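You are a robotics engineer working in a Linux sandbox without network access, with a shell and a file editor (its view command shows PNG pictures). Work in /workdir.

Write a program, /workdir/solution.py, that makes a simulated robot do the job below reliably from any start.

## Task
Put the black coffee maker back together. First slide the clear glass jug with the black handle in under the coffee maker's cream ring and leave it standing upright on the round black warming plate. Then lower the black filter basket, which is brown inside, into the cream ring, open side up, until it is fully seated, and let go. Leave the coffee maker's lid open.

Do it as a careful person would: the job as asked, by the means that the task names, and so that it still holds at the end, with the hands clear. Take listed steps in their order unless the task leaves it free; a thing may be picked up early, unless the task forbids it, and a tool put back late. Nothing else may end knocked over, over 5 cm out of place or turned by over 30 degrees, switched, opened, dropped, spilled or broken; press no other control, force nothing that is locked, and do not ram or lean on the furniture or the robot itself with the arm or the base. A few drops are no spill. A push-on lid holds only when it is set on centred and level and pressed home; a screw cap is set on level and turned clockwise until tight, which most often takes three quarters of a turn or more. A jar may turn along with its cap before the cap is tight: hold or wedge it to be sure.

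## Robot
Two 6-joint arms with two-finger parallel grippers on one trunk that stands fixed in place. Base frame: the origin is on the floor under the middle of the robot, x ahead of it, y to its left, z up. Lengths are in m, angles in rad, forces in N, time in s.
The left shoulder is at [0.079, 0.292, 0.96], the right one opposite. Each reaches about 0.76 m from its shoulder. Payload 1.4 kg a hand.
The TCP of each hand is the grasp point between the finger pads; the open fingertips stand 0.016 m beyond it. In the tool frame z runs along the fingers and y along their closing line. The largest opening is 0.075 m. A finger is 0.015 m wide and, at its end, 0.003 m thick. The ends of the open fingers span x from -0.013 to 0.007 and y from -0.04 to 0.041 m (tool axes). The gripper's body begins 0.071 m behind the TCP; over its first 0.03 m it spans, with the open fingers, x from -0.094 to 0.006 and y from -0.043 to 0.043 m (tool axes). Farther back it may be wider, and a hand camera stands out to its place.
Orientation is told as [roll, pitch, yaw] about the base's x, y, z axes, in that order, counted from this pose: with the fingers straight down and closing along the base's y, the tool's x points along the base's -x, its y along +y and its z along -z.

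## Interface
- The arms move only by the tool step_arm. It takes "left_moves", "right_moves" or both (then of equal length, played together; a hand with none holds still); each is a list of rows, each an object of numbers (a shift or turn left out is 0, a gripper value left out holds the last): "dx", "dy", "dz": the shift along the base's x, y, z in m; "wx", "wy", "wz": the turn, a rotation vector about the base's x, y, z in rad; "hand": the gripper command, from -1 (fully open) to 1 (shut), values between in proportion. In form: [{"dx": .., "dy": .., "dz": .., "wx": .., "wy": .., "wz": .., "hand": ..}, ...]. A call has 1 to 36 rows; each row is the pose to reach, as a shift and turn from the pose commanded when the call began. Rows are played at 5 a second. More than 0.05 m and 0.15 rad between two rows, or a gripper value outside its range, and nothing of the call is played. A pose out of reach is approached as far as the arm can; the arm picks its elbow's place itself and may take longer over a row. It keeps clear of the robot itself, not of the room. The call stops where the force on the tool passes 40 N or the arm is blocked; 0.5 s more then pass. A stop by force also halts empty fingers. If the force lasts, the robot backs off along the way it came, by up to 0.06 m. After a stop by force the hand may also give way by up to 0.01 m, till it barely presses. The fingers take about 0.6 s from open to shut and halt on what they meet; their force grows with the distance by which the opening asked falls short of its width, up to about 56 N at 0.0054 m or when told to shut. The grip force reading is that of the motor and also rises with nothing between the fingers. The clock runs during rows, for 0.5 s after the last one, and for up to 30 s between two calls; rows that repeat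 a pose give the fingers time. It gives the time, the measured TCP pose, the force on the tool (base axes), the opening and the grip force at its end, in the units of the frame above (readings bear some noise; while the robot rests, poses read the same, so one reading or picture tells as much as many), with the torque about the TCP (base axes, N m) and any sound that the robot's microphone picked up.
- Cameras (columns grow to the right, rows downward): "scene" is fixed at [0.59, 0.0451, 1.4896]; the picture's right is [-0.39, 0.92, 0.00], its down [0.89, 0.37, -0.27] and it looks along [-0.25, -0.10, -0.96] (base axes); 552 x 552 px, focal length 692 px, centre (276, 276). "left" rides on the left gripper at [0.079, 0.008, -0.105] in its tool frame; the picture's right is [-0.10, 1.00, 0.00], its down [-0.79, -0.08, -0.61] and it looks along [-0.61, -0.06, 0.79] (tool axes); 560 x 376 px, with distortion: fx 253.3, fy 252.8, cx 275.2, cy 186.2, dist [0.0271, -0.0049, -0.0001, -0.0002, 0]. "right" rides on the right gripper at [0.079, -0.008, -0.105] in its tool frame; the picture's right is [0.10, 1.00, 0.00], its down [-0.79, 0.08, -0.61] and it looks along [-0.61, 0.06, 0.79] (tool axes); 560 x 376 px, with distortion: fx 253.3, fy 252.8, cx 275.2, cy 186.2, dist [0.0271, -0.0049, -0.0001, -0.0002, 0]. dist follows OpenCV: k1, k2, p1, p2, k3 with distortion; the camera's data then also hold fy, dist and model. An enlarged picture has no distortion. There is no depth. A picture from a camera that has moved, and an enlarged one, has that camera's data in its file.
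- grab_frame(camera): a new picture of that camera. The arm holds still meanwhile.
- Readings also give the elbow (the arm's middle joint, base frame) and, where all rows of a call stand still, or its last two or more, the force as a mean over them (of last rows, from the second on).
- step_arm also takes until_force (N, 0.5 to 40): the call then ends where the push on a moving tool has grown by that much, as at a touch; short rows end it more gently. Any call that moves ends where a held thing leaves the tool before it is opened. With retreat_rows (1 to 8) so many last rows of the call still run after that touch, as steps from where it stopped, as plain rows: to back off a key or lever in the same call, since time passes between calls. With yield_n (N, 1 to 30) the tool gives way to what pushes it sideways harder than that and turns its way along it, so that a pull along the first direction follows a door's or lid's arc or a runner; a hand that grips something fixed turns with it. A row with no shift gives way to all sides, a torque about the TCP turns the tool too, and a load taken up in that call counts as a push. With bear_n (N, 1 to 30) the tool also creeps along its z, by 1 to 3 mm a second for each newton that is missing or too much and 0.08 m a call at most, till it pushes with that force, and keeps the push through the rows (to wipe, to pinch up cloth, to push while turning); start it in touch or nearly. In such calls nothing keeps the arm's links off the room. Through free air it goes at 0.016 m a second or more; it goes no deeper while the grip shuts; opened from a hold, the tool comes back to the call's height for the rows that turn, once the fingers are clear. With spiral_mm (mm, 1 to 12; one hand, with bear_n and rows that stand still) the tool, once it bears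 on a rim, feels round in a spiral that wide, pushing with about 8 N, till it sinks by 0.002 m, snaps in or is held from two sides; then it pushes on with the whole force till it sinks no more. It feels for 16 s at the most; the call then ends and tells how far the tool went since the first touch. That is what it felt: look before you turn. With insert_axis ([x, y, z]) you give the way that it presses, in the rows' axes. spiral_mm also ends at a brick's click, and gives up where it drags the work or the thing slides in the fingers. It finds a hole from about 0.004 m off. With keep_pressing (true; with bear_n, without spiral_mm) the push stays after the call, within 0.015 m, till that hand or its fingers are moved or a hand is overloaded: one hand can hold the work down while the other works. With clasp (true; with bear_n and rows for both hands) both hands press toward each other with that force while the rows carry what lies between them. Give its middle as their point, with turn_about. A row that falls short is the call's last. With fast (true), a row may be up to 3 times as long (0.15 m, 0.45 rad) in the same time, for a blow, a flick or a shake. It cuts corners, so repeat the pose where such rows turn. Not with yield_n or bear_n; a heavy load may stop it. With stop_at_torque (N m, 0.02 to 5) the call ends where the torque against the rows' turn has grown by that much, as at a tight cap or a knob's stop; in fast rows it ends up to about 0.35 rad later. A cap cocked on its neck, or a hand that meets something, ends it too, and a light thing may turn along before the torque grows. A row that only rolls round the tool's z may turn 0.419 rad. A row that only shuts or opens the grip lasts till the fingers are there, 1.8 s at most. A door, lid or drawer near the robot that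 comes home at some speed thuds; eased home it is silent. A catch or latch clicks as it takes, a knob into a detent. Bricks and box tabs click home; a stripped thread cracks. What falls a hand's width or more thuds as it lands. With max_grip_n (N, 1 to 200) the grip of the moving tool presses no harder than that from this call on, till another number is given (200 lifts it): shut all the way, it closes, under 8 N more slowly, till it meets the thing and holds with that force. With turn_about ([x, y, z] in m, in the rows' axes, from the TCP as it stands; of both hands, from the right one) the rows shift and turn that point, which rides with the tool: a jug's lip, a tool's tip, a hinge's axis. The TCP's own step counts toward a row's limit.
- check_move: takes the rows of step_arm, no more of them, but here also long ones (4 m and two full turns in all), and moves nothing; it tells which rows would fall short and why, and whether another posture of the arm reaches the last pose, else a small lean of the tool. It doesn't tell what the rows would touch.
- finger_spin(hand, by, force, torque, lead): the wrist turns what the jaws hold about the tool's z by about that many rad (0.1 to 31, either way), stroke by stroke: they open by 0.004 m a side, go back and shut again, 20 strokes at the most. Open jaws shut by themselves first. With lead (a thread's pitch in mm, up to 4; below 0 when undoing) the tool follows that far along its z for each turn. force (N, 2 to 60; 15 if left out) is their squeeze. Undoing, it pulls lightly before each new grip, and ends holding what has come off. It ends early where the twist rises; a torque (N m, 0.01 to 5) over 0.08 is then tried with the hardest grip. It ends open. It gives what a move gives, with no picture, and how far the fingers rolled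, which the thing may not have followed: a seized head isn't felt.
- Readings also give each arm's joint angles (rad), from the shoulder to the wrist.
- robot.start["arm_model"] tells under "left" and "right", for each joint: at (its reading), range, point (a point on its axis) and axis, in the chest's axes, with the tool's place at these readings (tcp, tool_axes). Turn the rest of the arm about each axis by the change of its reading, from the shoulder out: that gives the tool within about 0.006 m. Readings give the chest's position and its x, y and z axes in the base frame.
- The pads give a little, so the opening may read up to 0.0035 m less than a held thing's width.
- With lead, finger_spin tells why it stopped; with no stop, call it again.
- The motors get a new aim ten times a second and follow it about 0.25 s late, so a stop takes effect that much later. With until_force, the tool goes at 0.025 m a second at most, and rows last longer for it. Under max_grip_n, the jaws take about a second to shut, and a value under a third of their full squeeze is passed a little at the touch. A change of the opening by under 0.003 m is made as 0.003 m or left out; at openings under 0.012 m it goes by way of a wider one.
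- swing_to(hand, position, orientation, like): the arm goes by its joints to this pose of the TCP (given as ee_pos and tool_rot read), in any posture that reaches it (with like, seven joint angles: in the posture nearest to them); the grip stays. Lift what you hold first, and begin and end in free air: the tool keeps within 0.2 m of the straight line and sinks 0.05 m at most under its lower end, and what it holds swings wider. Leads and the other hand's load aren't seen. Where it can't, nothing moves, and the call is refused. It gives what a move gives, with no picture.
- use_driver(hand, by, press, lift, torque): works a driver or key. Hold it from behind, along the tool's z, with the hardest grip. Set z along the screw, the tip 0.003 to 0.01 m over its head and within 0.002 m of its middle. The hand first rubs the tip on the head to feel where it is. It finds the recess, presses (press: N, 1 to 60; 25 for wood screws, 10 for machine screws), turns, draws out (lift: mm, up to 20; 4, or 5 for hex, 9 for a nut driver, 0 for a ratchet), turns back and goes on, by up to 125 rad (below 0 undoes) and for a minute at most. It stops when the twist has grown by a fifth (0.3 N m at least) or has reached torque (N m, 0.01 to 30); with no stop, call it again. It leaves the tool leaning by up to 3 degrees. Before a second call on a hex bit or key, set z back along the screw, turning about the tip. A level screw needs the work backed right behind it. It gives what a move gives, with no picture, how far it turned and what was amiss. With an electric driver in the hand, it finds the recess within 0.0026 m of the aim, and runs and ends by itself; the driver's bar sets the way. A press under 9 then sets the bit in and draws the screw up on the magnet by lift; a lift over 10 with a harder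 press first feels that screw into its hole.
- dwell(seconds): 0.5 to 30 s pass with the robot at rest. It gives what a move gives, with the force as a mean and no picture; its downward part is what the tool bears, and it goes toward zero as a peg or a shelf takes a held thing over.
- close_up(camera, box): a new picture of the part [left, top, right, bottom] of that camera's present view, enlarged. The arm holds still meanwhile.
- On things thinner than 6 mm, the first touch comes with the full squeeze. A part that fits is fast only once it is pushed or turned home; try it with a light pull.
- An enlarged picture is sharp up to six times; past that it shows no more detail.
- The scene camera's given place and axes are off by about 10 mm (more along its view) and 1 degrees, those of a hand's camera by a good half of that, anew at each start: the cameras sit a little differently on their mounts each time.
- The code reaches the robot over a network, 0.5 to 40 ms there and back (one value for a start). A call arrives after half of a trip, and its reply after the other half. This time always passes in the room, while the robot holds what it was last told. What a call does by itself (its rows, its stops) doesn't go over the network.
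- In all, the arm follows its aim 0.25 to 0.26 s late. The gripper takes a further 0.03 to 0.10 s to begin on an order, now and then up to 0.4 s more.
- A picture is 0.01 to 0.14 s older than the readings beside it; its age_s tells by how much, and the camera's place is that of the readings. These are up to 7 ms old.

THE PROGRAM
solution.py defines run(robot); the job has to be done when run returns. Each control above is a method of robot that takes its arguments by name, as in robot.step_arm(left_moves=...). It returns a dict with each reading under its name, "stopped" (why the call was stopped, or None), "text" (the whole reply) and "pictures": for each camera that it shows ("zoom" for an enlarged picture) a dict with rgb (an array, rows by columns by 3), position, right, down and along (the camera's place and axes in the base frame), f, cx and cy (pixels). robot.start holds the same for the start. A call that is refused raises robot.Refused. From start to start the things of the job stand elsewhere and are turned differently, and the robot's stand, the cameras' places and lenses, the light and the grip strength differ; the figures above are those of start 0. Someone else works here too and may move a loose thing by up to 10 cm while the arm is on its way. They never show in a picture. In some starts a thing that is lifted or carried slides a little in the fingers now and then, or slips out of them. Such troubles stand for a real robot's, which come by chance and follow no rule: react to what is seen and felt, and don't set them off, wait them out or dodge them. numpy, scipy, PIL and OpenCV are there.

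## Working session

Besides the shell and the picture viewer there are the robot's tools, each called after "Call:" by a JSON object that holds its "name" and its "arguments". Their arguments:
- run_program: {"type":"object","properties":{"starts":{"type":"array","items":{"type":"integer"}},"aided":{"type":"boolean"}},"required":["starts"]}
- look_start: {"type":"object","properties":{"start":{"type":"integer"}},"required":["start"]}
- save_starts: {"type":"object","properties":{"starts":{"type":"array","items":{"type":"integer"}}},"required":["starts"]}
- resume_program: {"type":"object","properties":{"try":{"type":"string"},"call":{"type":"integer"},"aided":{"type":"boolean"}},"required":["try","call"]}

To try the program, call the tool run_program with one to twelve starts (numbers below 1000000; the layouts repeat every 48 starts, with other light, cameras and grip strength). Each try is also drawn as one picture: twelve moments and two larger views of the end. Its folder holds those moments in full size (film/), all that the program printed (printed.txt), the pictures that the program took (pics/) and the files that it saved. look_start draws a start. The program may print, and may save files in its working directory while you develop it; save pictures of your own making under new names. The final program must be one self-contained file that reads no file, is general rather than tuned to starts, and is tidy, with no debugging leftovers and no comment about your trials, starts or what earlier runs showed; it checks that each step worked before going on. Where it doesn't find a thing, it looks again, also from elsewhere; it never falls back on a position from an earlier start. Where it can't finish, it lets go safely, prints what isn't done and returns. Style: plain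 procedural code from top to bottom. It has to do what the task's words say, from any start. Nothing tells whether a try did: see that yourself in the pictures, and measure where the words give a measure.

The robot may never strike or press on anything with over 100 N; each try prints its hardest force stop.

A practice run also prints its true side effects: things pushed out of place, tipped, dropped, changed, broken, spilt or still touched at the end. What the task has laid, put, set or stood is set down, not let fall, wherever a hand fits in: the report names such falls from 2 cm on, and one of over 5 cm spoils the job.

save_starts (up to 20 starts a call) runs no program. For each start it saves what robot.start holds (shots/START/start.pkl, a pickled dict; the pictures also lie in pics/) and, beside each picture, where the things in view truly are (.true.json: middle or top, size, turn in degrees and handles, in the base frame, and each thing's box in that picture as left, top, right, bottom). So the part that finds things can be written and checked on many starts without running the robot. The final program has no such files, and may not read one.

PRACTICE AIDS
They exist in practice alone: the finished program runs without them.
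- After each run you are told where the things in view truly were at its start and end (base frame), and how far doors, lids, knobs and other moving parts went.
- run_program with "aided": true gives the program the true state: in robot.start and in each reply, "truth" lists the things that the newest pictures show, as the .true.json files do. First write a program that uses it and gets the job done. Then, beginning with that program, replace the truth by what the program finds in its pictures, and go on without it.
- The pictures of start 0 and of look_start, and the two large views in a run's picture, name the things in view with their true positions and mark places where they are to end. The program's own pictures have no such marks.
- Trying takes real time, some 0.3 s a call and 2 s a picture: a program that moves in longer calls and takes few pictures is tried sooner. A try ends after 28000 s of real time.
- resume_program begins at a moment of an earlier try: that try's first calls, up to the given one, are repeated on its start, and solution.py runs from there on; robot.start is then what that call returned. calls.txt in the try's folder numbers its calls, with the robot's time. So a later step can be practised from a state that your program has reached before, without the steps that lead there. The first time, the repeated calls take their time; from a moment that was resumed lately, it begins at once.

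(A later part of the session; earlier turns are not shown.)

```bash
cd /workdir; sed -n 780,1130p solution.py
```

```text
    return (np.sqrt(flat.clip(0) ** 2 + dz.clip(0) ** 2) + np.maximum(flat, dz).clip(None, 0)).min(-1)


def obstacles(s, *without):
    return {name: pose(s, name) for name in things(s) if name not in without and not s.parent[name]}


def clearances(around, centres, radii):
    """From sets of balls to the fixed things and to the loose ones, which are to be given a wider berth."""
    least = np.ones(centres.shape[:-2] + (2,))
    for name, T in around.items():
        k = int(name in LOOSE)
        least[..., k] = np.minimum(least[..., k], (distance(name, put(inv(T), centres)) - radii).min(-1))
    return least * (1, 0.7)


def off_line(points, end):
    """Distance from the line that joins the origin and this end."""
    part = (points * end).sum(-1) / ((end * end).sum(-1) + 1e-12)
    return np.linalg.norm(points - part.clip(0, 1)[..., None] * end, axis=-1)


def leeway(around, centres, radii):
    """How far balls are inside the space taken to be free: near the shoulders, and from there to the tables."""
    flat = centres[..., :2]
    inside = [0.4 - np.linalg.norm(flat - (0.08, y), axis=-1) for y in (-0.29, 0.29)]
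    inside += [0.25 - off_line(flat, T[:2, 3]) for name, T in around.items() if name in ("table", "machine", "ring")]
    return (np.max(inside, 0) - radii).min(-1)


def arm_balls(arm, moved):
    elbow, cuff, motor, wrist = (put(moved[i], p[None]) for i, p in
                                 ((1, arm.point[2]), (2, arm.point[3]), (3, arm.point[4]), (3, arm.wrist)))
    forearm = elbow + np.array([[0.2], [0.4], [0.6], [0.8]]) * (cuff - elbow)
    centres = np.concatenate([forearm, cuff, wrist, cuff + motor - wrist], -2)
    return centres, np.array([0.03] * 4 + [0.043, 0.044, 0.049])


def hand_balls(width):
    return np.r_[finger_balls(width), BALLS["palm"]]


def moved_balls(T, balls):
    return np.c_[put(T, balls[:, :3]), balls[:, 3]]


def loaded_balls(name, grasp):
    return np.r_[hand_balls(0.015), moved_balls(inv(grasp), BALLS[name])]


def occupied(s, hand, T, balls):
    """Balls that cover an arm with its tool at T, and the given ones that ride on the tool."""
    arm = s.arm[hand]
    moved = links(arm, joints_for(arm, T))
    upper_arm = put(moved[1], np.linspace(arm.point[1], arm.point[2], 4))
    return np.r_[np.c_[upper_arm, np.full(4, 0.045)], np.c_[arm_balls(arm, moved)], moved_balls(T, balls)]


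def joints(s, hand, T):
    """The joint readings at which the tool truly is at T."""
    arm = s.arm[hand]
    q = joints_for(arm, nudged(T, -tool_error(hand, s.x))) - s.x[SLOT[hand]]
    return arm.at + (q - arm.at) / (1 + s.x[SLOT[hand + " slope"]])


def margins(s, hand, T, around, balls, other=None):
    """For a stack of tool poses, what is left (in metres or the like) to the joints' ends, to the robot's
    body, to the fixed things, to the loose ones and to the unknown room.
    other: balls of the other arm to stay away from."""
    arm = s.arm[hand]
    q = np.array([joints_for(arm, T), joints(s, hand, T)])
    left = np.ones((len(T), 5))
    left[:, 0] = np.min([0.16 * (q - arm.range[:, 0]).min(2), 0.16 * (arm.range[:, 1] - q).min(2),
                         0.07 * (q[..., 2] - 0.45), 0.16 * (2.65 - q[..., 2])], (0, 1))
    k = left[:, 0] > 0
    limbs, sizes = arm_balls(arm, links(arm, q[:, k]))
    centres, radii = np.concatenate([*limbs, put(T[k], balls[:, :3])], 1), np.r_[sizes, sizes, balls[:, 3]]
    left[k, 1] = 2 * ((distance("body", centres) - radii).min(1) - 0.045)
    left[k, 2:4] = clearances(around, centres, radii)
    left[k, 4] = 0.02 + leeway(around, centres, radii)
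    if other is not None:
        for ball, radius in zip(centres.swapaxes(0, 1), radii):
            left[k, 1] = np.minimum(left[k, 1], (cdist(ball, other[:, :3]) - other[:, 3]).min(1) - radius - 0.04)
    left[:, 1] -= s.caution
    return left


def penalty(left):
    return ((0.03 - left).clip(0) / 0.02) ** 2


def strain(left):
    """The cost of having these margins; infinite where one is too small."""
    return np.where(left.min(-1) > 0.005, penalty(left).sum(-1), np.inf)


def hazards(s, poses):
    """For a carried thing's poses along a way: how far it strays from the table and the shortest way off that,
    and how much higher it is than at both ends. Values up to 1 are fair."""
    points = poses[..., :3, 3] - pose(s, "table")[:3, 3]
    flat, ends = points[..., :2], points.reshape(-1, 3)[[0, -1]]
    stray = np.min([np.linalg.norm(flat, axis=-1) - 0.1, *(off_line(flat, end[:2]) - 0.03 for end in ends)], 0)
    return np.stack([stray / 0.025, (points[..., 2] - ends[:, 2].max() - 0.015) / 0.04], -1).clip(0)


def route(s, hand, start, goal, balls, around, other, grasp=None):
    """Tool poses of a clear way from start to goal, or None; a thing held by the grasp is kept upright.
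    The straight way is bent by sine waves in x, y, z and yaw, improved step by step from several first guesses."""
    arm, t = s.arm[hand], np.linspace(0, 1, 29)[:, None]
    way = tool_pose(arm, (1 - t) * joints_for(arm, start) + t * joints_for(arm, goal))
    way[:, :3, 3] = (1 - t) * start[:3, 3] + t * goal[:3, 3]
    if grasp is not None:
        up = way[:, :3, :3] @ grasp[2, :3]
        way[:, :3, :3] = turn(np.cross(up, unit((1 - t) * up[0] + t * up[-1]))) @ way[:, :3, :3]
    waves = np.sin(np.pi * t * np.arange(1, 7))
    wanted = (0.03, 0.03, 0.04 if grasp is None else 0.03, 0.03, 0.03)
    stiffness = np.repeat(300 * np.arange(1, 7) ** 2, 4)
    probes = 0.003 * np.r_[np.zeros((1, 4)), np.eye(4)][:, None, None]
    plain = np.array([(0, 0, 0, 0), (0, 0, 0.12, 0), (-0.08, 0, 0, 0)])
    for first in (plain, s.random.normal((0, 0, 0.08, 0), 0.08, (8, 4))):
        sizes = np.zeros((len(first), 6, 4))
        sizes[:, 0] = first
        for stride in np.geomspace(0.05, 0.001, 18):
            bend = waves @ sizes + probes
            ways = frame(way[:, :3, 3] + bend[..., :3], turn(Z, 4 * bend[..., 3]) @ way[:, :3, :3])
            left = margins(s, hand, ways.reshape(-1, 4, 4), around, balls, other).reshape(*bend.shape[:3], 5)
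            lack = 1.5 * (1 - left / wanted).clip(0) + 200 * (0.014 - left).clip(0)
            if grasp is not None:
                lack = np.concatenate([lack, hazards(s, ways @ inv(grasp))], -1)
            gain = np.einsum("tk,dntm->nkdtm", waves, (lack[1:] - lack[0]) / 0.003).reshape(len(first), 24, -1)
            lack, flat = lack[0].reshape(len(first), -1, 1), sizes.reshape(len(first), -1, 1)
            cost = (lack ** 2).sum((1, 2)) + flat[..., 0] ** 2 @ stiffness
            change = np.linalg.solve(gain @ gain.swapaxes(1, 2) + np.diag(stiffness),
                                     gain @ lack + stiffness[:, None] * flat).reshape(sizes.shape)
            sizes -= change * stride / np.maximum(stride, np.linalg.norm(change, axis=(1, 2), keepdims=True))
        at_start, at_goal = left[0, 0, [0, -1]] - 0.002
        clear = (left[0] > np.minimum(at_start + 0.04 * t, at_goal.clip(0, 0.008))).all((1, 2))
        if clear.any():
            return ways[0, clear][cost[clear].argmin()]
    return None


def other_arm(s, hand):
    other = OTHER[hand]
    name = held(s, other)
    return occupied(s, other, pose(s, other), loaded_balls(name, grip(s, name)) if name else hand_balls(OPEN))


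def empty_route(s, hand, goal, width, other):
    return route(s, hand, pose(s, hand), goal, hand_balls(width), obstacles(s), other)


def loaded_route(s, hand, name, grasp, start, goal, other):
    """The tool's way for carrying a thing, held by this grasp, from one of its poses to another."""
    return route(s, hand, start @ grasp, goal @ grasp, loaded_balls(name, grasp), obstacles(s, name), other, grasp)


def lookouts(s, hand, target, keep_off, azimuths=np.arange(-90, 91, 15) * DEG):
    """Tool poses from which the hand's camera has a good view of the target, best first."""
    azimuth, pitch, far = grid(azimuths, np.arange(40, 91, 10) * DEG, np.arange(0.26, 0.63, 0.04))
    R = pointing(azimuth, pitch)
    mount = s.base[hand + " camera"]
    sight = R @ mount[:3, :3] @ unit(np.array([0, -0.33, 1]))
    T = frame(target - far[:, None] * sight - R @ mount[:3, 3], R)
    left = margins(s, hand, T, obstacles(s), hand_balls(OPEN), keep_off) - (0, 0, 0.03, 0.02, 0)
    along = ((target - keep_off[:, :3]) @ sight.T).clip(0.05, far)
    aside = np.linalg.norm(target - along[..., None] * sight - keep_off[:, None, :3], axis=-1) - keep_off[:, 3:]
    cost = strain(left) + 10 * far + 30 * (0.08 - aside.min(0)).clip(0) + 2 * abs(pitch - 65 * DEG)
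    return T[np.argsort(cost)[:np.isfinite(cost).sum()]]


# ---------------------------------------------------------------- choosing grasps and places

def wall_grasps(azimuths, pitches, radius, height, lean):
    """Pinches of a round wall from above, each with the pitch at which the hand slants along the wall."""
    return [(upright(0 * Z, a * DEG) @ frame((radius, 0, height), turn(Y, -lean) @ pointing(side * DEG, p * DEG)), p)
            for a in azimuths for side in (-90, 90) for p in pitches]


def make_grasps():
    """Rows of the tool's pose in the thing's frame, the shift from there that frees the fingers, and a cost."""
    jug = [(frame((0.092, 0, 0.085), pointing(np.pi, p * DEG)), away, 0.0)
           for p in (20, 25, 30) for away in (0.06 * Z, 0.04 * X + 0.015 * Z)]
    jug += [(frame((0.091, 0, z), pointing(np.pi, p * DEG)), 0.055 * Z, 0.0)
            for p, z in ((40, 0.09), (52, 0.095), (64, 0.099))]
    jug += [(T, 0.055 * Z, 1.4 if p < 55 else 1.0)
            for T, p in wall_grasps((60, 90, 120, 150, 210, 240, 270, 300), (48, 62, 76), 0.052, 0.122, 12 * DEG)]
    basket = [(T, 0.055 * Z, 0.4 if p < 55 else 0.0)
              for T, p in wall_grasps(range(60, 301, 30), (48, 62, 76), 0.05, 0.083, 0.0)]
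    basket += [(T, 0.025 * Z - 0.035 * T[:3, 2], cost)      # to reach into a basket that lies on its side
               for p, z, cost in ((90, 0.083, 2), (48, 0.083, 2), (34, 0.083, 3), (20, 0.089, 5), (10, 0.092, 8))
               for T, _ in wall_grasps(range(60, 301, 30), [p], 0.05, z, 0.0)]
    return {name: [np.array(column) for column in zip(*rows)] for name, rows in (("jug", jug), ("basket", basket))}


GRASPS = make_grasps()
OPEN = 0.075
GAPE = 0.044        # opening of the fingers on their way to a grasp and from it
LIFT = 0.02         # how high a thing is lifted off the table
HOVER = 0.011       # how high the jug's foot is over the plate while it slides in
DEAD_END = 20       # cost of a spot from which a thing cannot be carried into the machine
LEAVE = {"jug": 0.04 * X, "basket": 0.05 * Z}       # the hand's way out after letting go in the machine


def in_machine(s, name):
    """Whether the jug is at least partly under the ring, or the basket in it."""
    return gap(pose(s, name), pose(s, "machine")) < {"jug": 0.12, "basket": 0.05}[name]


def lifted(s, name):
    """A standing thing's pose after it has been lifted."""
    if name == "jug" and in_machine(s, name):
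        return upright((*pose(s, name)[:2, 3], HEIGHT["machine"] + HOVER), yaw_of(pose(s, name)))
    return raised(pose(s, name), LIFT)


def tool_costs(s, hand, name, tools):
    """Cost of passing through sets of tool poses (..., steps, 4, 4), the thing itself left aside."""
    flat = tools.reshape(-1, *tools.shape[-3:])
    cost, around = np.zeros(len(flat)), obstacles(s, name)
    for i in range(flat.shape[1]):
        k = np.isfinite(cost)
        cost[k] += strain(margins(s, hand, flat[k, i], around, hand_balls(GAPE))) / flat.shape[1]
    return cost.reshape(tools.shape[:-3])


def load_costs(s, name, poses, *without):
    balls = BALLS[name]
    return strain(clearances(obstacles(s, name, *without), put(poses, balls[:, :3]), balls[:, 3]))


def grasp_costs(s, hand, name, spots, above, grasps, away):
    """Cost of taking a thing from each spot to the pose above it, or the other way, with each grasp."""
    ways = np.broadcast_arrays(spots[:, None], spots[:, None] @ frame(away), above[:, None])
    return tool_costs(s, hand, name, np.stack(ways, 2) @ grasps[:, None])


def table_spots(s, name):
    """Poses in which a thing could stand on the table, and the cost of each."""
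    rings = [(0, 1), (0.045, 6), (0.09, 12)] + [(0.118, 20)] * (name == "basket")
    places = np.concatenate([r * heading(np.arange(n) * 2 * np.pi / n) for r, n in rings])
    k, yaw = grid(np.arange(len(places)), np.arange(0, 360, 15) * DEG)
    spots = upright(pose(s, "table")[:3, 3] + places[k], yaw)
    cost = load_costs(s, name, spots, "table", "stand") + 3 * gap(spots, pose(s, name)) + 40 * (places[k] ** 2).sum(1)
    return spots[np.isfinite(cost)], cost[np.isfinite(cost)]


def home_costs(s, hand, name, grasps):
    """The ways of a thing into the machine (its poses, step by step) and the cost of each with each grasp."""
    machine, now = pose(s, "machine"), pose(s, name)
    if name == "jug":
        side, yaw, way_in = grid((-1, 1), np.arange(30, 81, 5) * DEG, np.arange(-45, 46, 15) * DEG)
        yaw = side * yaw
        steps = np.stack([r * heading(way_in) + HOVER * Z for r in (0.16, 0.105, 0.05, 0)] + [0 * heading(yaw)], 1)
    else:
        yaw = np.arange(-110, 111, 10) * DEG
        steps = np.multiply.outer(SEAT[name] + np.array([0.078, 0.025, 0]), Z)[None]
    ways = machine @ upright(steps, yaw[:, None])
    cost = 0.3 * abs(yaw) + 4 * (gap(ways[:, 0], now) - gap(ways[:, 0], now).min())
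    if in_machine(s, name):
        ways, cost = ways[:, -2:], 3 * abs(wrap(yaw_of(ways[:, 0]) - yaw_of(now)))
    else:
        cost += load_costs(s, name, ways[:, :-1], "machine", "stand").mean(1) + load_costs(s, name, ways[:, 0])
    passed = np.concatenate([ways, ways[:, -1:] @ frame(LEAVE[name])], 1)
    return ways, tool_costs(s, hand, name, passed[:, None] @ grasps[:, None]) + cost[:, None]


def overlap(s, spots):
    """How far the basket reaches into the lane that leads from each of these spots straight to the machine."""
    end = put(pose(s, "machine"), 0.07 * X[None])[0, :2]
    return (0.16 - off_line(pose(s, "basket")[:2, 3] - end, spots[..., :2, 3] - end)).clip(0)


def plan(s, name):
    """The next carry of a thing: (cost, hand, grasp number, spot). Spot None means into the machine; otherwise
    it is stood upright on the table: where it can be taken better or, as the basket, is out of the jug's way."""
    grasps, away, liking = (column.copy() for column in GRASPS[name])
    taking = {h: s.tried[name, h].copy() for h in HANDS}
    holder, early = s.parent[name], name == "basket" and not in_machine(s, "jug")
    for h in HANDS:
        if holder:
            grasps[s.grasp_number] = grip(s, name)
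            taking[h] += np.where((np.arange(len(grasps)) == s.grasp_number) & (h == holder), 0, np.inf)
        else:
            taking[h] += liking + grasp_costs(s, h, name, pose(s, name)[None], lifted(s, name)[None], grasps, away)[0]
    home = {h: home_costs(s, h, name, grasps)[1].min(0) for h in HANDS}
    lying = not holder and tilt_of(pose(s, name)) > 30 * DEG
    extra = np.inf if early or lying else 100 * overlap(s, pose(s, name)) if name == "jug" else 0
    options = [((taking[h] + home[h]).min() + extra, h, (taking[h] + home[h]).argmin(), None) for h in HANDS]
    spots, stand = table_spots(s, name)
    if early:
        far = gap(spots, pose(s, "machine"))
        stand += 40 * (far.max(initial=0) - far) + 100 * (0.03 - gap(spots, pose(s, name))).clip(0)
    elif name == "jug":
        stand += 100 * overlap(s, spots)
    if len(spots) and min(option[0] for option in options) > 3.5:
        there = {h: np.full((len(spots), len(grasps)), np.inf) for h in HANDS}
        for h in HANDS:
            k = np.isfinite(np.minimum(taking[h], home[h]))
            there[h][:, k] = grasp_costs(s, h, name, spots, raised(spots, LIFT), grasps[k], away[k])
        onward = np.min([(there[h] + liking + home[h]).min(1) for h in HANDS], 0)
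        for h in HANDS:
            total = taking[h] + there[h] + (2.5 + stand + np.minimum(onward, DEAD_END))[:, None]
            spot, number = np.unravel_index(total.argmin(), total.shape)
            options.append((total.min(), h, number, spots[spot]))
    return min(options, key=lambda option: option[0])


def delivery(s, hand, name, grasp, start, spot, other):
    """The last steps of a thing to a spot or into the machine and the tool's way to the first of them, or None."""
    if spot is None:
        ways, cost = home_costs(s, hand, name, grasp[None])
        ways = ways[np.argsort(cost[:, 0])[:min(3, np.isfinite(cost).sum())]]
    else:
        ways = [np.array([raised(spot, LIFT), spot])]
    for steps in ways:
        if spot is None and in_machine(s, name):
            return steps, np.array([start, steps[0]]) @ grasp
        way = loaded_route(s, hand, name, grasp, start, raised(steps[0], 0.004), other)
        if way is not None:
            return steps, way
    return None


def resting_place(s, name):
    """The nearest spot on the table for a held thing, the tool's poses for standing it there and the last of them
    in the thing's frame; or None. If it hangs so askew that the hand cannot right it, the lowest point of its foot
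    is set down first, and it is let swing upright about that."""
    hand, now, held_as = s.parent[name], pose(s, name), grip(s, name)
    meant, away = (column[s.grasp_number] for column in GRASPS[name][:2])
    foot = FOOT[name] * heading(np.arange(0, 360, 15) * DEG)
    spots, cost = table_spots(s, name)
    cost += 20 * gap(spots, now) + 2 * abs(wrap(yaw_of(spots) - yaw_of(now))) + s.random.uniform(0, 1, len(spots))
    best, least = None, np.inf
    for swing in (0, angle_about(held_as[:3, 1], held_as[:3, 2], meant[:3, 2])):
        grasps = swung(held_as, np.linspace(0, swing, 5))
        leaning = frame(R=(grasps[-1] @ inv(grasps))[:, :3, :3])
        lowest = foot[put(leaning[0], foot)[:, 2].argmin()]
        leaning = frame(lowest) @ leaning @ frame(-lowest)
        tools = np.array([raised(leaning[0], LIFT) @ held_as, *(leaning @ grasps), frame(away) @ grasps[-1]])
        total = cost + bool(swing) + 3 * tool_costs(s, hand, name, spots[:, None] @ tools)
        total += 3 * load_costs(s, name, spots @ raised(leaning[0], LIFT))
        if total.min(initial=np.inf) < least:
            best, least = (spots[total.argmin()], spots[total.argmin()] @ tools[:-1], grasps[-1]), total.min()
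    return best


# ---------------------------------------------------------------- moving and looking

FRICTION = np.array([0.003, 0.009, 0.0055, 0.0055, 0.0045, 0.004])      # how far each joint trails its command
STIFFNESS = np.array([80, 80, 80, 10, 10, 10])      # N m per rad
```

```bash
cd /workdir; sed -n 1130,1520p solution.py
```

```text
STIFFNESS = np.array([80, 80, 80, 10, 10, 10])      # N m per rad
WEIGHT = {"jug": 3.4, "basket": 1.0}


class Setback(Exception):
    """A step did not go as planned; the job goes on from what is seen next."""


def finger_order(width):
    return 1 - 2 * width / OPEN


def apart(a, b):
    """Distance and angle between two poses."""
    return np.linalg.norm(a[:3, 3] - b[:3, 3]), np.linalg.norm(rotvec(a[:3, :3].T @ b[:3, :3]))


def step(s, hand, rows, **options):
    """One call of step_arm, after which the readings and the doubt about the arm's play are renewed."""
    before = readings(s, hand)
    reply = s.robot.step_arm(**{hand + "_moves": rows}, **options)
    s.read.update(reply)
    k, kept = SLOT[hand + " play"], np.exp(-np.linalg.norm(readings(s, hand) - before) / 0.8)
    s.x[k] *= kept
    s.cov[k, :] *= kept
    s.cov[:, k] *= kept
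    loosen(s, hand + " play", PLAY * np.sqrt(1 - kept ** 2))
    if reply["stopped"]:
        s.friction[hand] = np.zeros(6)
        raise Setback(reply["stopped"])


def command(s, hand, q, weight):
    """The tool pose to ask for so that the joints come to rest at q under the weight of the held thing."""
    arm, name = s.arm[hand], held(s, hand)
    moved = links(arm, q)
    centre = put(moved[-1] @ arm.tool @ (inv(grip(s, name)) if name else np.eye(4)), 0.06 * Z[None])[0]
    levers = [np.cross(centre - put(T, p[None])[0], -Z) @ T[:3, :3] @ axis
              for T, p, axis in zip(moved, arm.point, arm.axis)]
    return tool_pose(arm, q - weight * np.array(levers) / STIFFNESS)


def glide(s, hand, poses, pace=0.012, width=None, weight=None):
    """Move the tool through true poses, at most `pace` metres a row, making up for friction and sag.
    On the way the fingers go to `width`, and the hand takes up or hands over a load till it bears `weight`."""
    arm = s.arm[hand]
    way = np.r_[[readings(s, hand)], joints(s, hand, np.array(poses))].clip(*arm.range.T)
    tools = tool_pose(arm, way)
    spans = np.array([apart(a, b) for a, b in zip(tools, tools[1:])]) / (pace, min(3.5 * pace, 0.08))
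    passed = np.r_[0, np.cumsum(spans.max(1) + 1e-6)]
    weight = s.weight[hand] if weight is None else weight
    t = np.linspace(0, 1, int(1.3 * passed[-1] + abs(weight - s.weight[hand])) + 2)[1:]
    path = np.stack([np.interp(passed[-1] * (t - 0.04 * np.sin(2 * np.pi * t)), passed, q) for q in way.T], 1)
    for part in np.array_split(path, 1 + len(path) // 34):
        last, lead, rows = readings(s, hand), s.friction[hand], []
        origin = command(s, hand, last + lead, s.weight[hand])
        for q in [*part, part[-1]]:
            last, lead = q, np.clip(lead + 4 * (q - last), -FRICTION, FRICTION)
            s.weight[hand] += np.clip(weight - s.weight[hand], -1, 1)
            T = command(s, hand, q + lead, s.weight[hand])
            shift = np.r_[T[:3, 3] - origin[:3, 3], rotvec(T[:3, :3] @ origin[:3, :3].T)]
            rows.append(dict(zip(("dx", "dy", "dz", "wx", "wy", "wz"), shift.tolist())))
        if width is not None:
            rows[0]["hand"] = finger_order(width)
        step(s, hand, rows)
        s.friction[hand] = np.clip(last + lead - readings(s, hand), -FRICTION, FRICTION)
        short, askew = apart(tool_pose(arm, last), tool_pose(arm, readings(s, hand)))
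        if held(s, hand):
            check_hold(s, hand, held(s, hand))
        if short > 0.04 or askew > 0.2:
            s.caution = min(s.caution + 0.01, 0.03)
            raise Setback(f"the {hand} arm fell {short:.3f} m short")


def settle(s, hand, T, within=0.002, tries=4):
    """Bring the tool to a pose close by, correcting until the readings say that it is there."""
    for _ in range(tries):
        short, askew = apart(pose(s, hand), T)
        if short < within and askew < 6 * within:
            break
        glide(s, hand, [T])


def fingers(s, hand, width, force=200):
    step(s, hand, [{"hand": finger_order(width)}] * 4, max_grip_n=force)


def look(s, hand):
    return digest(s, hand, s.robot.grab_frame(camera=hand)["pictures"][hand])


def go_to_lookout(s, hand, poses):
    """Take an empty hand to one of the best of these poses, or else back beside its shoulder."""
    side = 1 if hand == "left" else -1
    for T in [*poses[:1], *poses[4:30:12], frame((0.28, 0.33 * side, 0.86), pointing(-0.4 * side, 70 * DEG))]:
        way = empty_route(s, hand, T, OPEN, other_arm(s, hand))
        if way is not None:
            glide(s, hand, way[1:], 0.03, OPEN)
            return


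def look_around(s, hand, target, attempt):
    """Look at a point from high up; each attempt does so from another side."""
    if not held(s, hand):
        inward = 1 if hand == "right" else -1
        azimuths = inward * (np.array([-15, 0, 15]) + (30, 65, 0, 45)[attempt % 4]) * DEG
        poses = lookouts(s, hand, target, other_arm(s, hand), azimuths)
        go_to_lookout(s, hand, poses[poses[:, 2, 3] > 0.72])
    return look(s, hand)


def survey(s):
    """Look with both hands until the machine, the tables, the basket and the jug are seen. Returns what is not."""
    unseen = set(LOOSE)
    for attempt in range(4):
        for hand, name in (("right", "table"), ("left", "machine")):
            name = next((n for n in (name, "machine", "ring") if n in s.base), None)
            ahead = np.array([0.5, 0.12 if hand == "left" else -0.12, 0.48])
            target = (pose(s, name)[:3, 3] + ahead) / 2 if name else ahead
            shares = look_around(s, hand, target + 0.07 * Z, attempt)
            unseen -= {n for n in LOOSE if (shares[n] or 0) > (0.55 if in_place(s, n) else 0.62)}
        missing = [name for name in ("machine", "table", "stand") if name not in s.base] + sorted(unseen)
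        if not missing and min(s.turn_seen.values()) > 6:
            break
    return missing


# ---------------------------------------------------------------- the steps of the job

def in_place(s, name):
    if not {name, "machine"} <= set(obstacles(s)):
        return False
    T = inv(pose(s, "machine")) @ pose(s, name)
    allowed = 0.015 if name == "jug" and in_place(s, "basket") else 0.008
    return np.hypot(*T[:2, 3]) < allowed and abs(T[2, 3] - SEAT[name]) < 0.004 and tilt_of(T) < 4 * DEG


def stand_by(s, hand, target, tools, balls):
    """Bring the idle hand to where it sees a thing at the target pose and is out of the other hand's way."""
    keep_off = np.concatenate([occupied(s, OTHER[hand], T, balls) for T in tools])
    go_to_lookout(s, hand, lookouts(s, hand, target[:3, 3] + 0.06 * Z, keep_off))


def look_for_change(s, hand, name, needed=True):
    """Look, and raise a setback unless the loose things still stand where they were and the named one is seen."""
    were = {n: pose(s, n) for n in obstacles(s) if n in LOOSE}
    share = look(s, hand)[name]
    if share is None and needed:
        share = look(s, OTHER[hand])[name]
    for n, was in were.items():
        shift, angle = apart(was, pose(s, n))
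        if shift > 0.018 or angle > 15 * DEG:
            raise Setback(f"the {n} is not where it was")
    if (share or 0) < 0.55 and (needed or share is not None):
        raise Setback(f"the {name} is not seen where it was")


def check_hold(s, hand, name):
    if not 0.0015 < opening(s, hand) < 0.022:
        raise Setback(f"the {name} is not in the fingers")


def look_at_load(s, hand, name, both=True):
    shares = [look(s, h)[name] or 0 for h in ((OTHER[hand], hand) if both else (hand,))]
    if max(shares) < 0.55:
        raise Setback(f"the {name} is not seen in the fingers")


def approach(s, hand, name, before, other):
    """The empty hand's way to a pose that is given in a thing's frame."""
    way = empty_route(s, hand, pose(s, name) @ before, GAPE, other)
    if way is None:
        raise Setback(f"no clear way to the {name}")
    return way


def take(s, hand, name, number):
    """Grasp a thing and lift it a little."""
    grasp = GRASPS[name][0][number]
    before = frame(GRASPS[name][1][number]) @ grasp
    way = approach(s, hand, name, before, other_arm(s, hand))
    far = np.nonzero(np.linalg.norm(way[:, :3, 3] - way[-1, :3, 3], axis=1) > 0.06)[0]
    if len(far) > 1:
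        glide(s, hand, way[1:far[-1] + 1], 0.03, GAPE)
        look_for_change(s, hand, name, False)
        way = approach(s, hand, name, before, other_arm(s, hand))
    glide(s, hand, way[1:], 0.02, GAPE)
    look_for_change(s, hand, name)
    settle(s, hand, pose(s, name) @ before, 0.004)
    s.trail[hand] = [pose(s, hand)]
    glide(s, hand, [pose(s, name) @ grasp])
    look_for_change(s, hand, name)
    settle(s, hand, pose(s, name) @ grasp)
    fingers(s, hand, 0.0)
    check_hold(s, hand, name)
    goal = lifted(s, name)
    assume(s, name, inv(pose(s, hand)) @ pose(s, name), np.repeat([0.003, 3 * DEG], 3), hand)
    s.trail[hand], s.grasp_number = [], number
    glide(s, hand, [goal @ grip(s, name)], 0.008, weight=WEIGHT[name])
    look_at_load(s, hand, name)
    if not has_slid(s, name):
        settle(s, hand, goal @ grip(s, name), 0.006, 2)


def has_slid(s, name):
    """Whether the fingers have come so far towards the rim, or round the handle, that the hold is poor."""
    meant, now = GRASPS[name][0][s.grasp_number], grip(s, name)
    return now[2, 3] - meant[2, 3] > 0.012 or np.linalg.norm(now[2, :3] - meant[2, :3]) > 20 * DEG


def bring(s, hand, name, way, needed=True):
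    """Take the held thing along a way of the tool, in stretches, with a look at it after each."""
    stretch = np.cumsum(np.linalg.norm(np.diff(way[:, :3, 3], axis=0), axis=1))
    stretch = (stretch / (stretch[-1] + 1e-6) * np.ceil(stretch[-1] / 0.13)).astype(int)
    held_as = grip(s, name)
    for k in np.unique(stretch):
        if k > stretch[0]:
            share = look(s, hand)[name] or 0
            shift, angle = apart(held_as, grip(s, name))
            if shift > 0.012 or angle > 8 * DEG or (needed and share < 0.5):
                raise Setback(f"the {name} has slid in the fingers")
        glide(s, hand, way[1:][stretch == k], 0.02)


def let_go(s, hand, name, T, away):
    """Set the held thing down at T, open the fingers and draw them away."""
    settle(s, hand, raised(T, 0.005) @ grip(s, name), 0.002, 3)
    glide(s, hand, [raised(T, -0.001) @ grip(s, name)], 0.004)
    glide(s, hand, [raised(T, -0.001) @ grip(s, name)], weight=0.0)
    here = pose(s, name)
    fingers(s, hand, GAPE)
    assume(s, name, upright((*here[:2, 3], T[2, 3]), yaw_of(here)), resting(0.004, 4 * DEG))
    if name == "basket" and in_machine(s, name):
        loosen(s, name, np.repeat([0.003, 4 * DEG], 3))
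    out = frame(T[:3, :3] @ away) @ pose(s, hand)
    s.trail[hand] = [out]
    glide(s, hand, [out])
    settle(s, hand, out, 0.006, 1)
    s.trail[hand] = []
    look(s, hand)
    look(s, OTHER[hand])


def deliver(s, hand, name, spot):
    """Carry the held thing to a spot on the table or, without one, into the machine, and leave it there."""
    found = delivery(s, hand, name, grip(s, name), pose(s, name), spot, other_arm(s, hand))
    if found is None:
        raise Setback(f"no clear way for the {name}")
    anchor = "machine" if spot is None else "table"
    steps = inv(pose(s, anchor)) @ found[0]
    bring(s, hand, name, found[1])
    if spot is None:
        tools = [pose(s, hand), *(found[0] @ grip(s, name))]
        stand_by(s, OTHER[hand], found[0][-1], tools, loaded_balls(name, grip(s, name)))
    for k, T in enumerate(steps[:-1]):
        if k:
            s.trail[hand].append(pose(s, hand))
            glide(s, hand, [pose(s, anchor) @ T @ grip(s, name)])
        look_at_load(s, hand, name, k in (0, len(steps) - 2))
        tools = pose(s, anchor) @ steps[k:] @ grip(s, name)
        if margins(s, hand, tools, obstacles(s, name), hand_balls(GAPE)).min() < -0.002:
            raise Setback(f"the {name} cannot be set down as it is held now")
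        settle(s, hand, tools[0], 0.003)
    let_go(s, hand, name, pose(s, anchor) @ steps[-1], LEAVE[name] if spot is None else GRASPS[name][1][s.grasp_number])


def put_aside(s, name):
    """Stand a held thing on the table nearby, even if it cannot be seen."""
    hand = s.parent[name]
    go_to_lookout(s, OTHER[hand], [])
    found = resting_place(s, name)
    if found is None:
        raise Setback(f"there is no room to set the {name} down")
    spot, tools, grasp = found
    held_as = grip(s, name)
    way = loaded_route(s, hand, name, held_as, pose(s, name), tools[0] @ inv(held_as), other_arm(s, hand))
    if way is None:
        raise Setback(f"no clear way to set the {name} down")
    bring(s, hand, name, way, False)
    if apart(held_as, grasp)[1] > 3 * DEG:
        glide(s, hand, [raised(tools[1], -0.005)], 0.006, weight=WEIGHT[name] / 2)
        fingers(s, hand, 0.0, 15)
        glide(s, hand, raised(tools[2:], -0.003), 0.008)
        fingers(s, hand, 0.0)
        assume(s, name, inv(grasp), np.repeat([0.002, 2 * DEG], 3), hand)
        slacken(s, name, 2.5)
    look(s, hand)
    let_go(s, hand, name, spot, GRASPS[name][1][s.grasp_number])


def next_carry(s, name):
    """The thing to carry now and the plan for it. The basket is moved aside first, if the jug would have to be
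    lifted over it; and at every other turn while the jug has no way in at all."""
    own = plan(s, name)
    if name == "basket" or s.parent[name] or any(in_machine(s, n) for n in LOOSE):
        return name, own
    s.making_room = own[0] > DEAD_END and not s.making_room
    if s.making_room or (s.asides < 3 and overlap(s, pose(s, "jug")) > 0.025):
        aside, machine = plan(s, "basket"), pose(s, "machine")
        if s.making_room or (aside[0] < DEAD_END and gap(aside[3], machine) > gap(pose(s, "basket"), machine) + 0.03):
            s.asides += 1
            return "basket", aside
    return name, own


def carry(s, name):
    """Carry a thing one stage further: to a better spot on the table, or into the machine."""
    name, (cost, hand, number, spot) = next_carry(s, name)
    if not np.isfinite(cost):
        if s.parent[name]:
            return put_aside(s, name)
        raise Setback(f"there is no way to carry the {name}")
    s.tried[name, hand][number] += 0.6 + s.tried[name, hand][number]
    if s.parent[name]:
        grasp, start, way_there = grip(s, name), pose(s, name), []
    else:
        grasp, start = GRASPS[name][0][number], lifted(s, name)
        way_there = approach(s, hand, name, frame(GRASPS[name][1][number]) @ grasp, None)[::3]
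    found = delivery(s, hand, name, grasp, start, spot, None)
    if found is None:
        raise Setback(f"no clear way for the {name}")
    steps, way = found
    stand_by(s, OTHER[hand], start, [*way_there, *way[::3], *(steps @ grasp)], loaded_balls(name, grasp))
    if not s.parent[name]:
        look_for_change(s, OTHER[hand], name, False)
        take(s, hand, name, number)
    if has_slid(s, name) and not in_machine(s, name):
        return put_aside(s, name)
    return deliver(s, hand, name, spot)


def back_off(s):
    """After a setback, take the hands out of close quarters the way they came, and open the empty ones."""
    for hand in HANDS:
        name, trail = held(s, hand), s.trail[hand]
        s.trail[hand] = []
        if name and opening(s, hand) < 0.0015:
            here = pose(s, name)
            away = LEAVE[name] if in_machine(s, name) else 0.05 * Z
            level = HEIGHT["machine"] + SEAT[name] if in_machine(s, name) else HEIGHT[name]
            assume(s, name, upright((*here[:2, 3], level), yaw_of(here)), resting(0.01, 10 * DEG))
            trail, s.weight[hand] = [frame(here[:3, :3] @ away) @ pose(s, hand)], 0.0
        if not held(s, hand) and opening(s, hand) < GAPE - 0.005:
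            fingers(s, hand, GAPE)
        if trail:
            glide(s, hand, trail[::-1])


def run(robot):
    s = new_state(robot)
    for hand in HANDS:
        digest(s, hand, robot.start["pictures"][hand])
    missing, searches = [], 0
    for attempts_left in range(26, 0, -1):
        try:
            back_off(s)
            missing = survey(s)
            searches = searches + 1 if missing else 0
            to_do = [name for name in ("jug", "basket") if not in_place(s, name)]
            in_hand = [name for name in LOOSE if s.parent.get(name)]
            give_up = searches > 2 or attempts_left < 5
            if in_hand and (give_up or missing):
                put_aside(s, in_hand[0])
            elif give_up or not to_do:
                break
            elif not missing:
                carry(s, (in_hand + to_do)[0])
        except (Setback, robot.Refused) as why:
            print("Setback:", why)
    if missing:
        print("Not seen:", ", ".join(missing))
    to_do = [name for name in ("jug", "basket") if not in_place(s, name)]
    for name in LOOSE:
        if s.parent.get(name):
            print(f"The {name} is still held, as there was no safe way to set it down.")
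    print("Not done, as not in the coffee maker: " + ", ".join(to_do) if to_do else "Done.")
```

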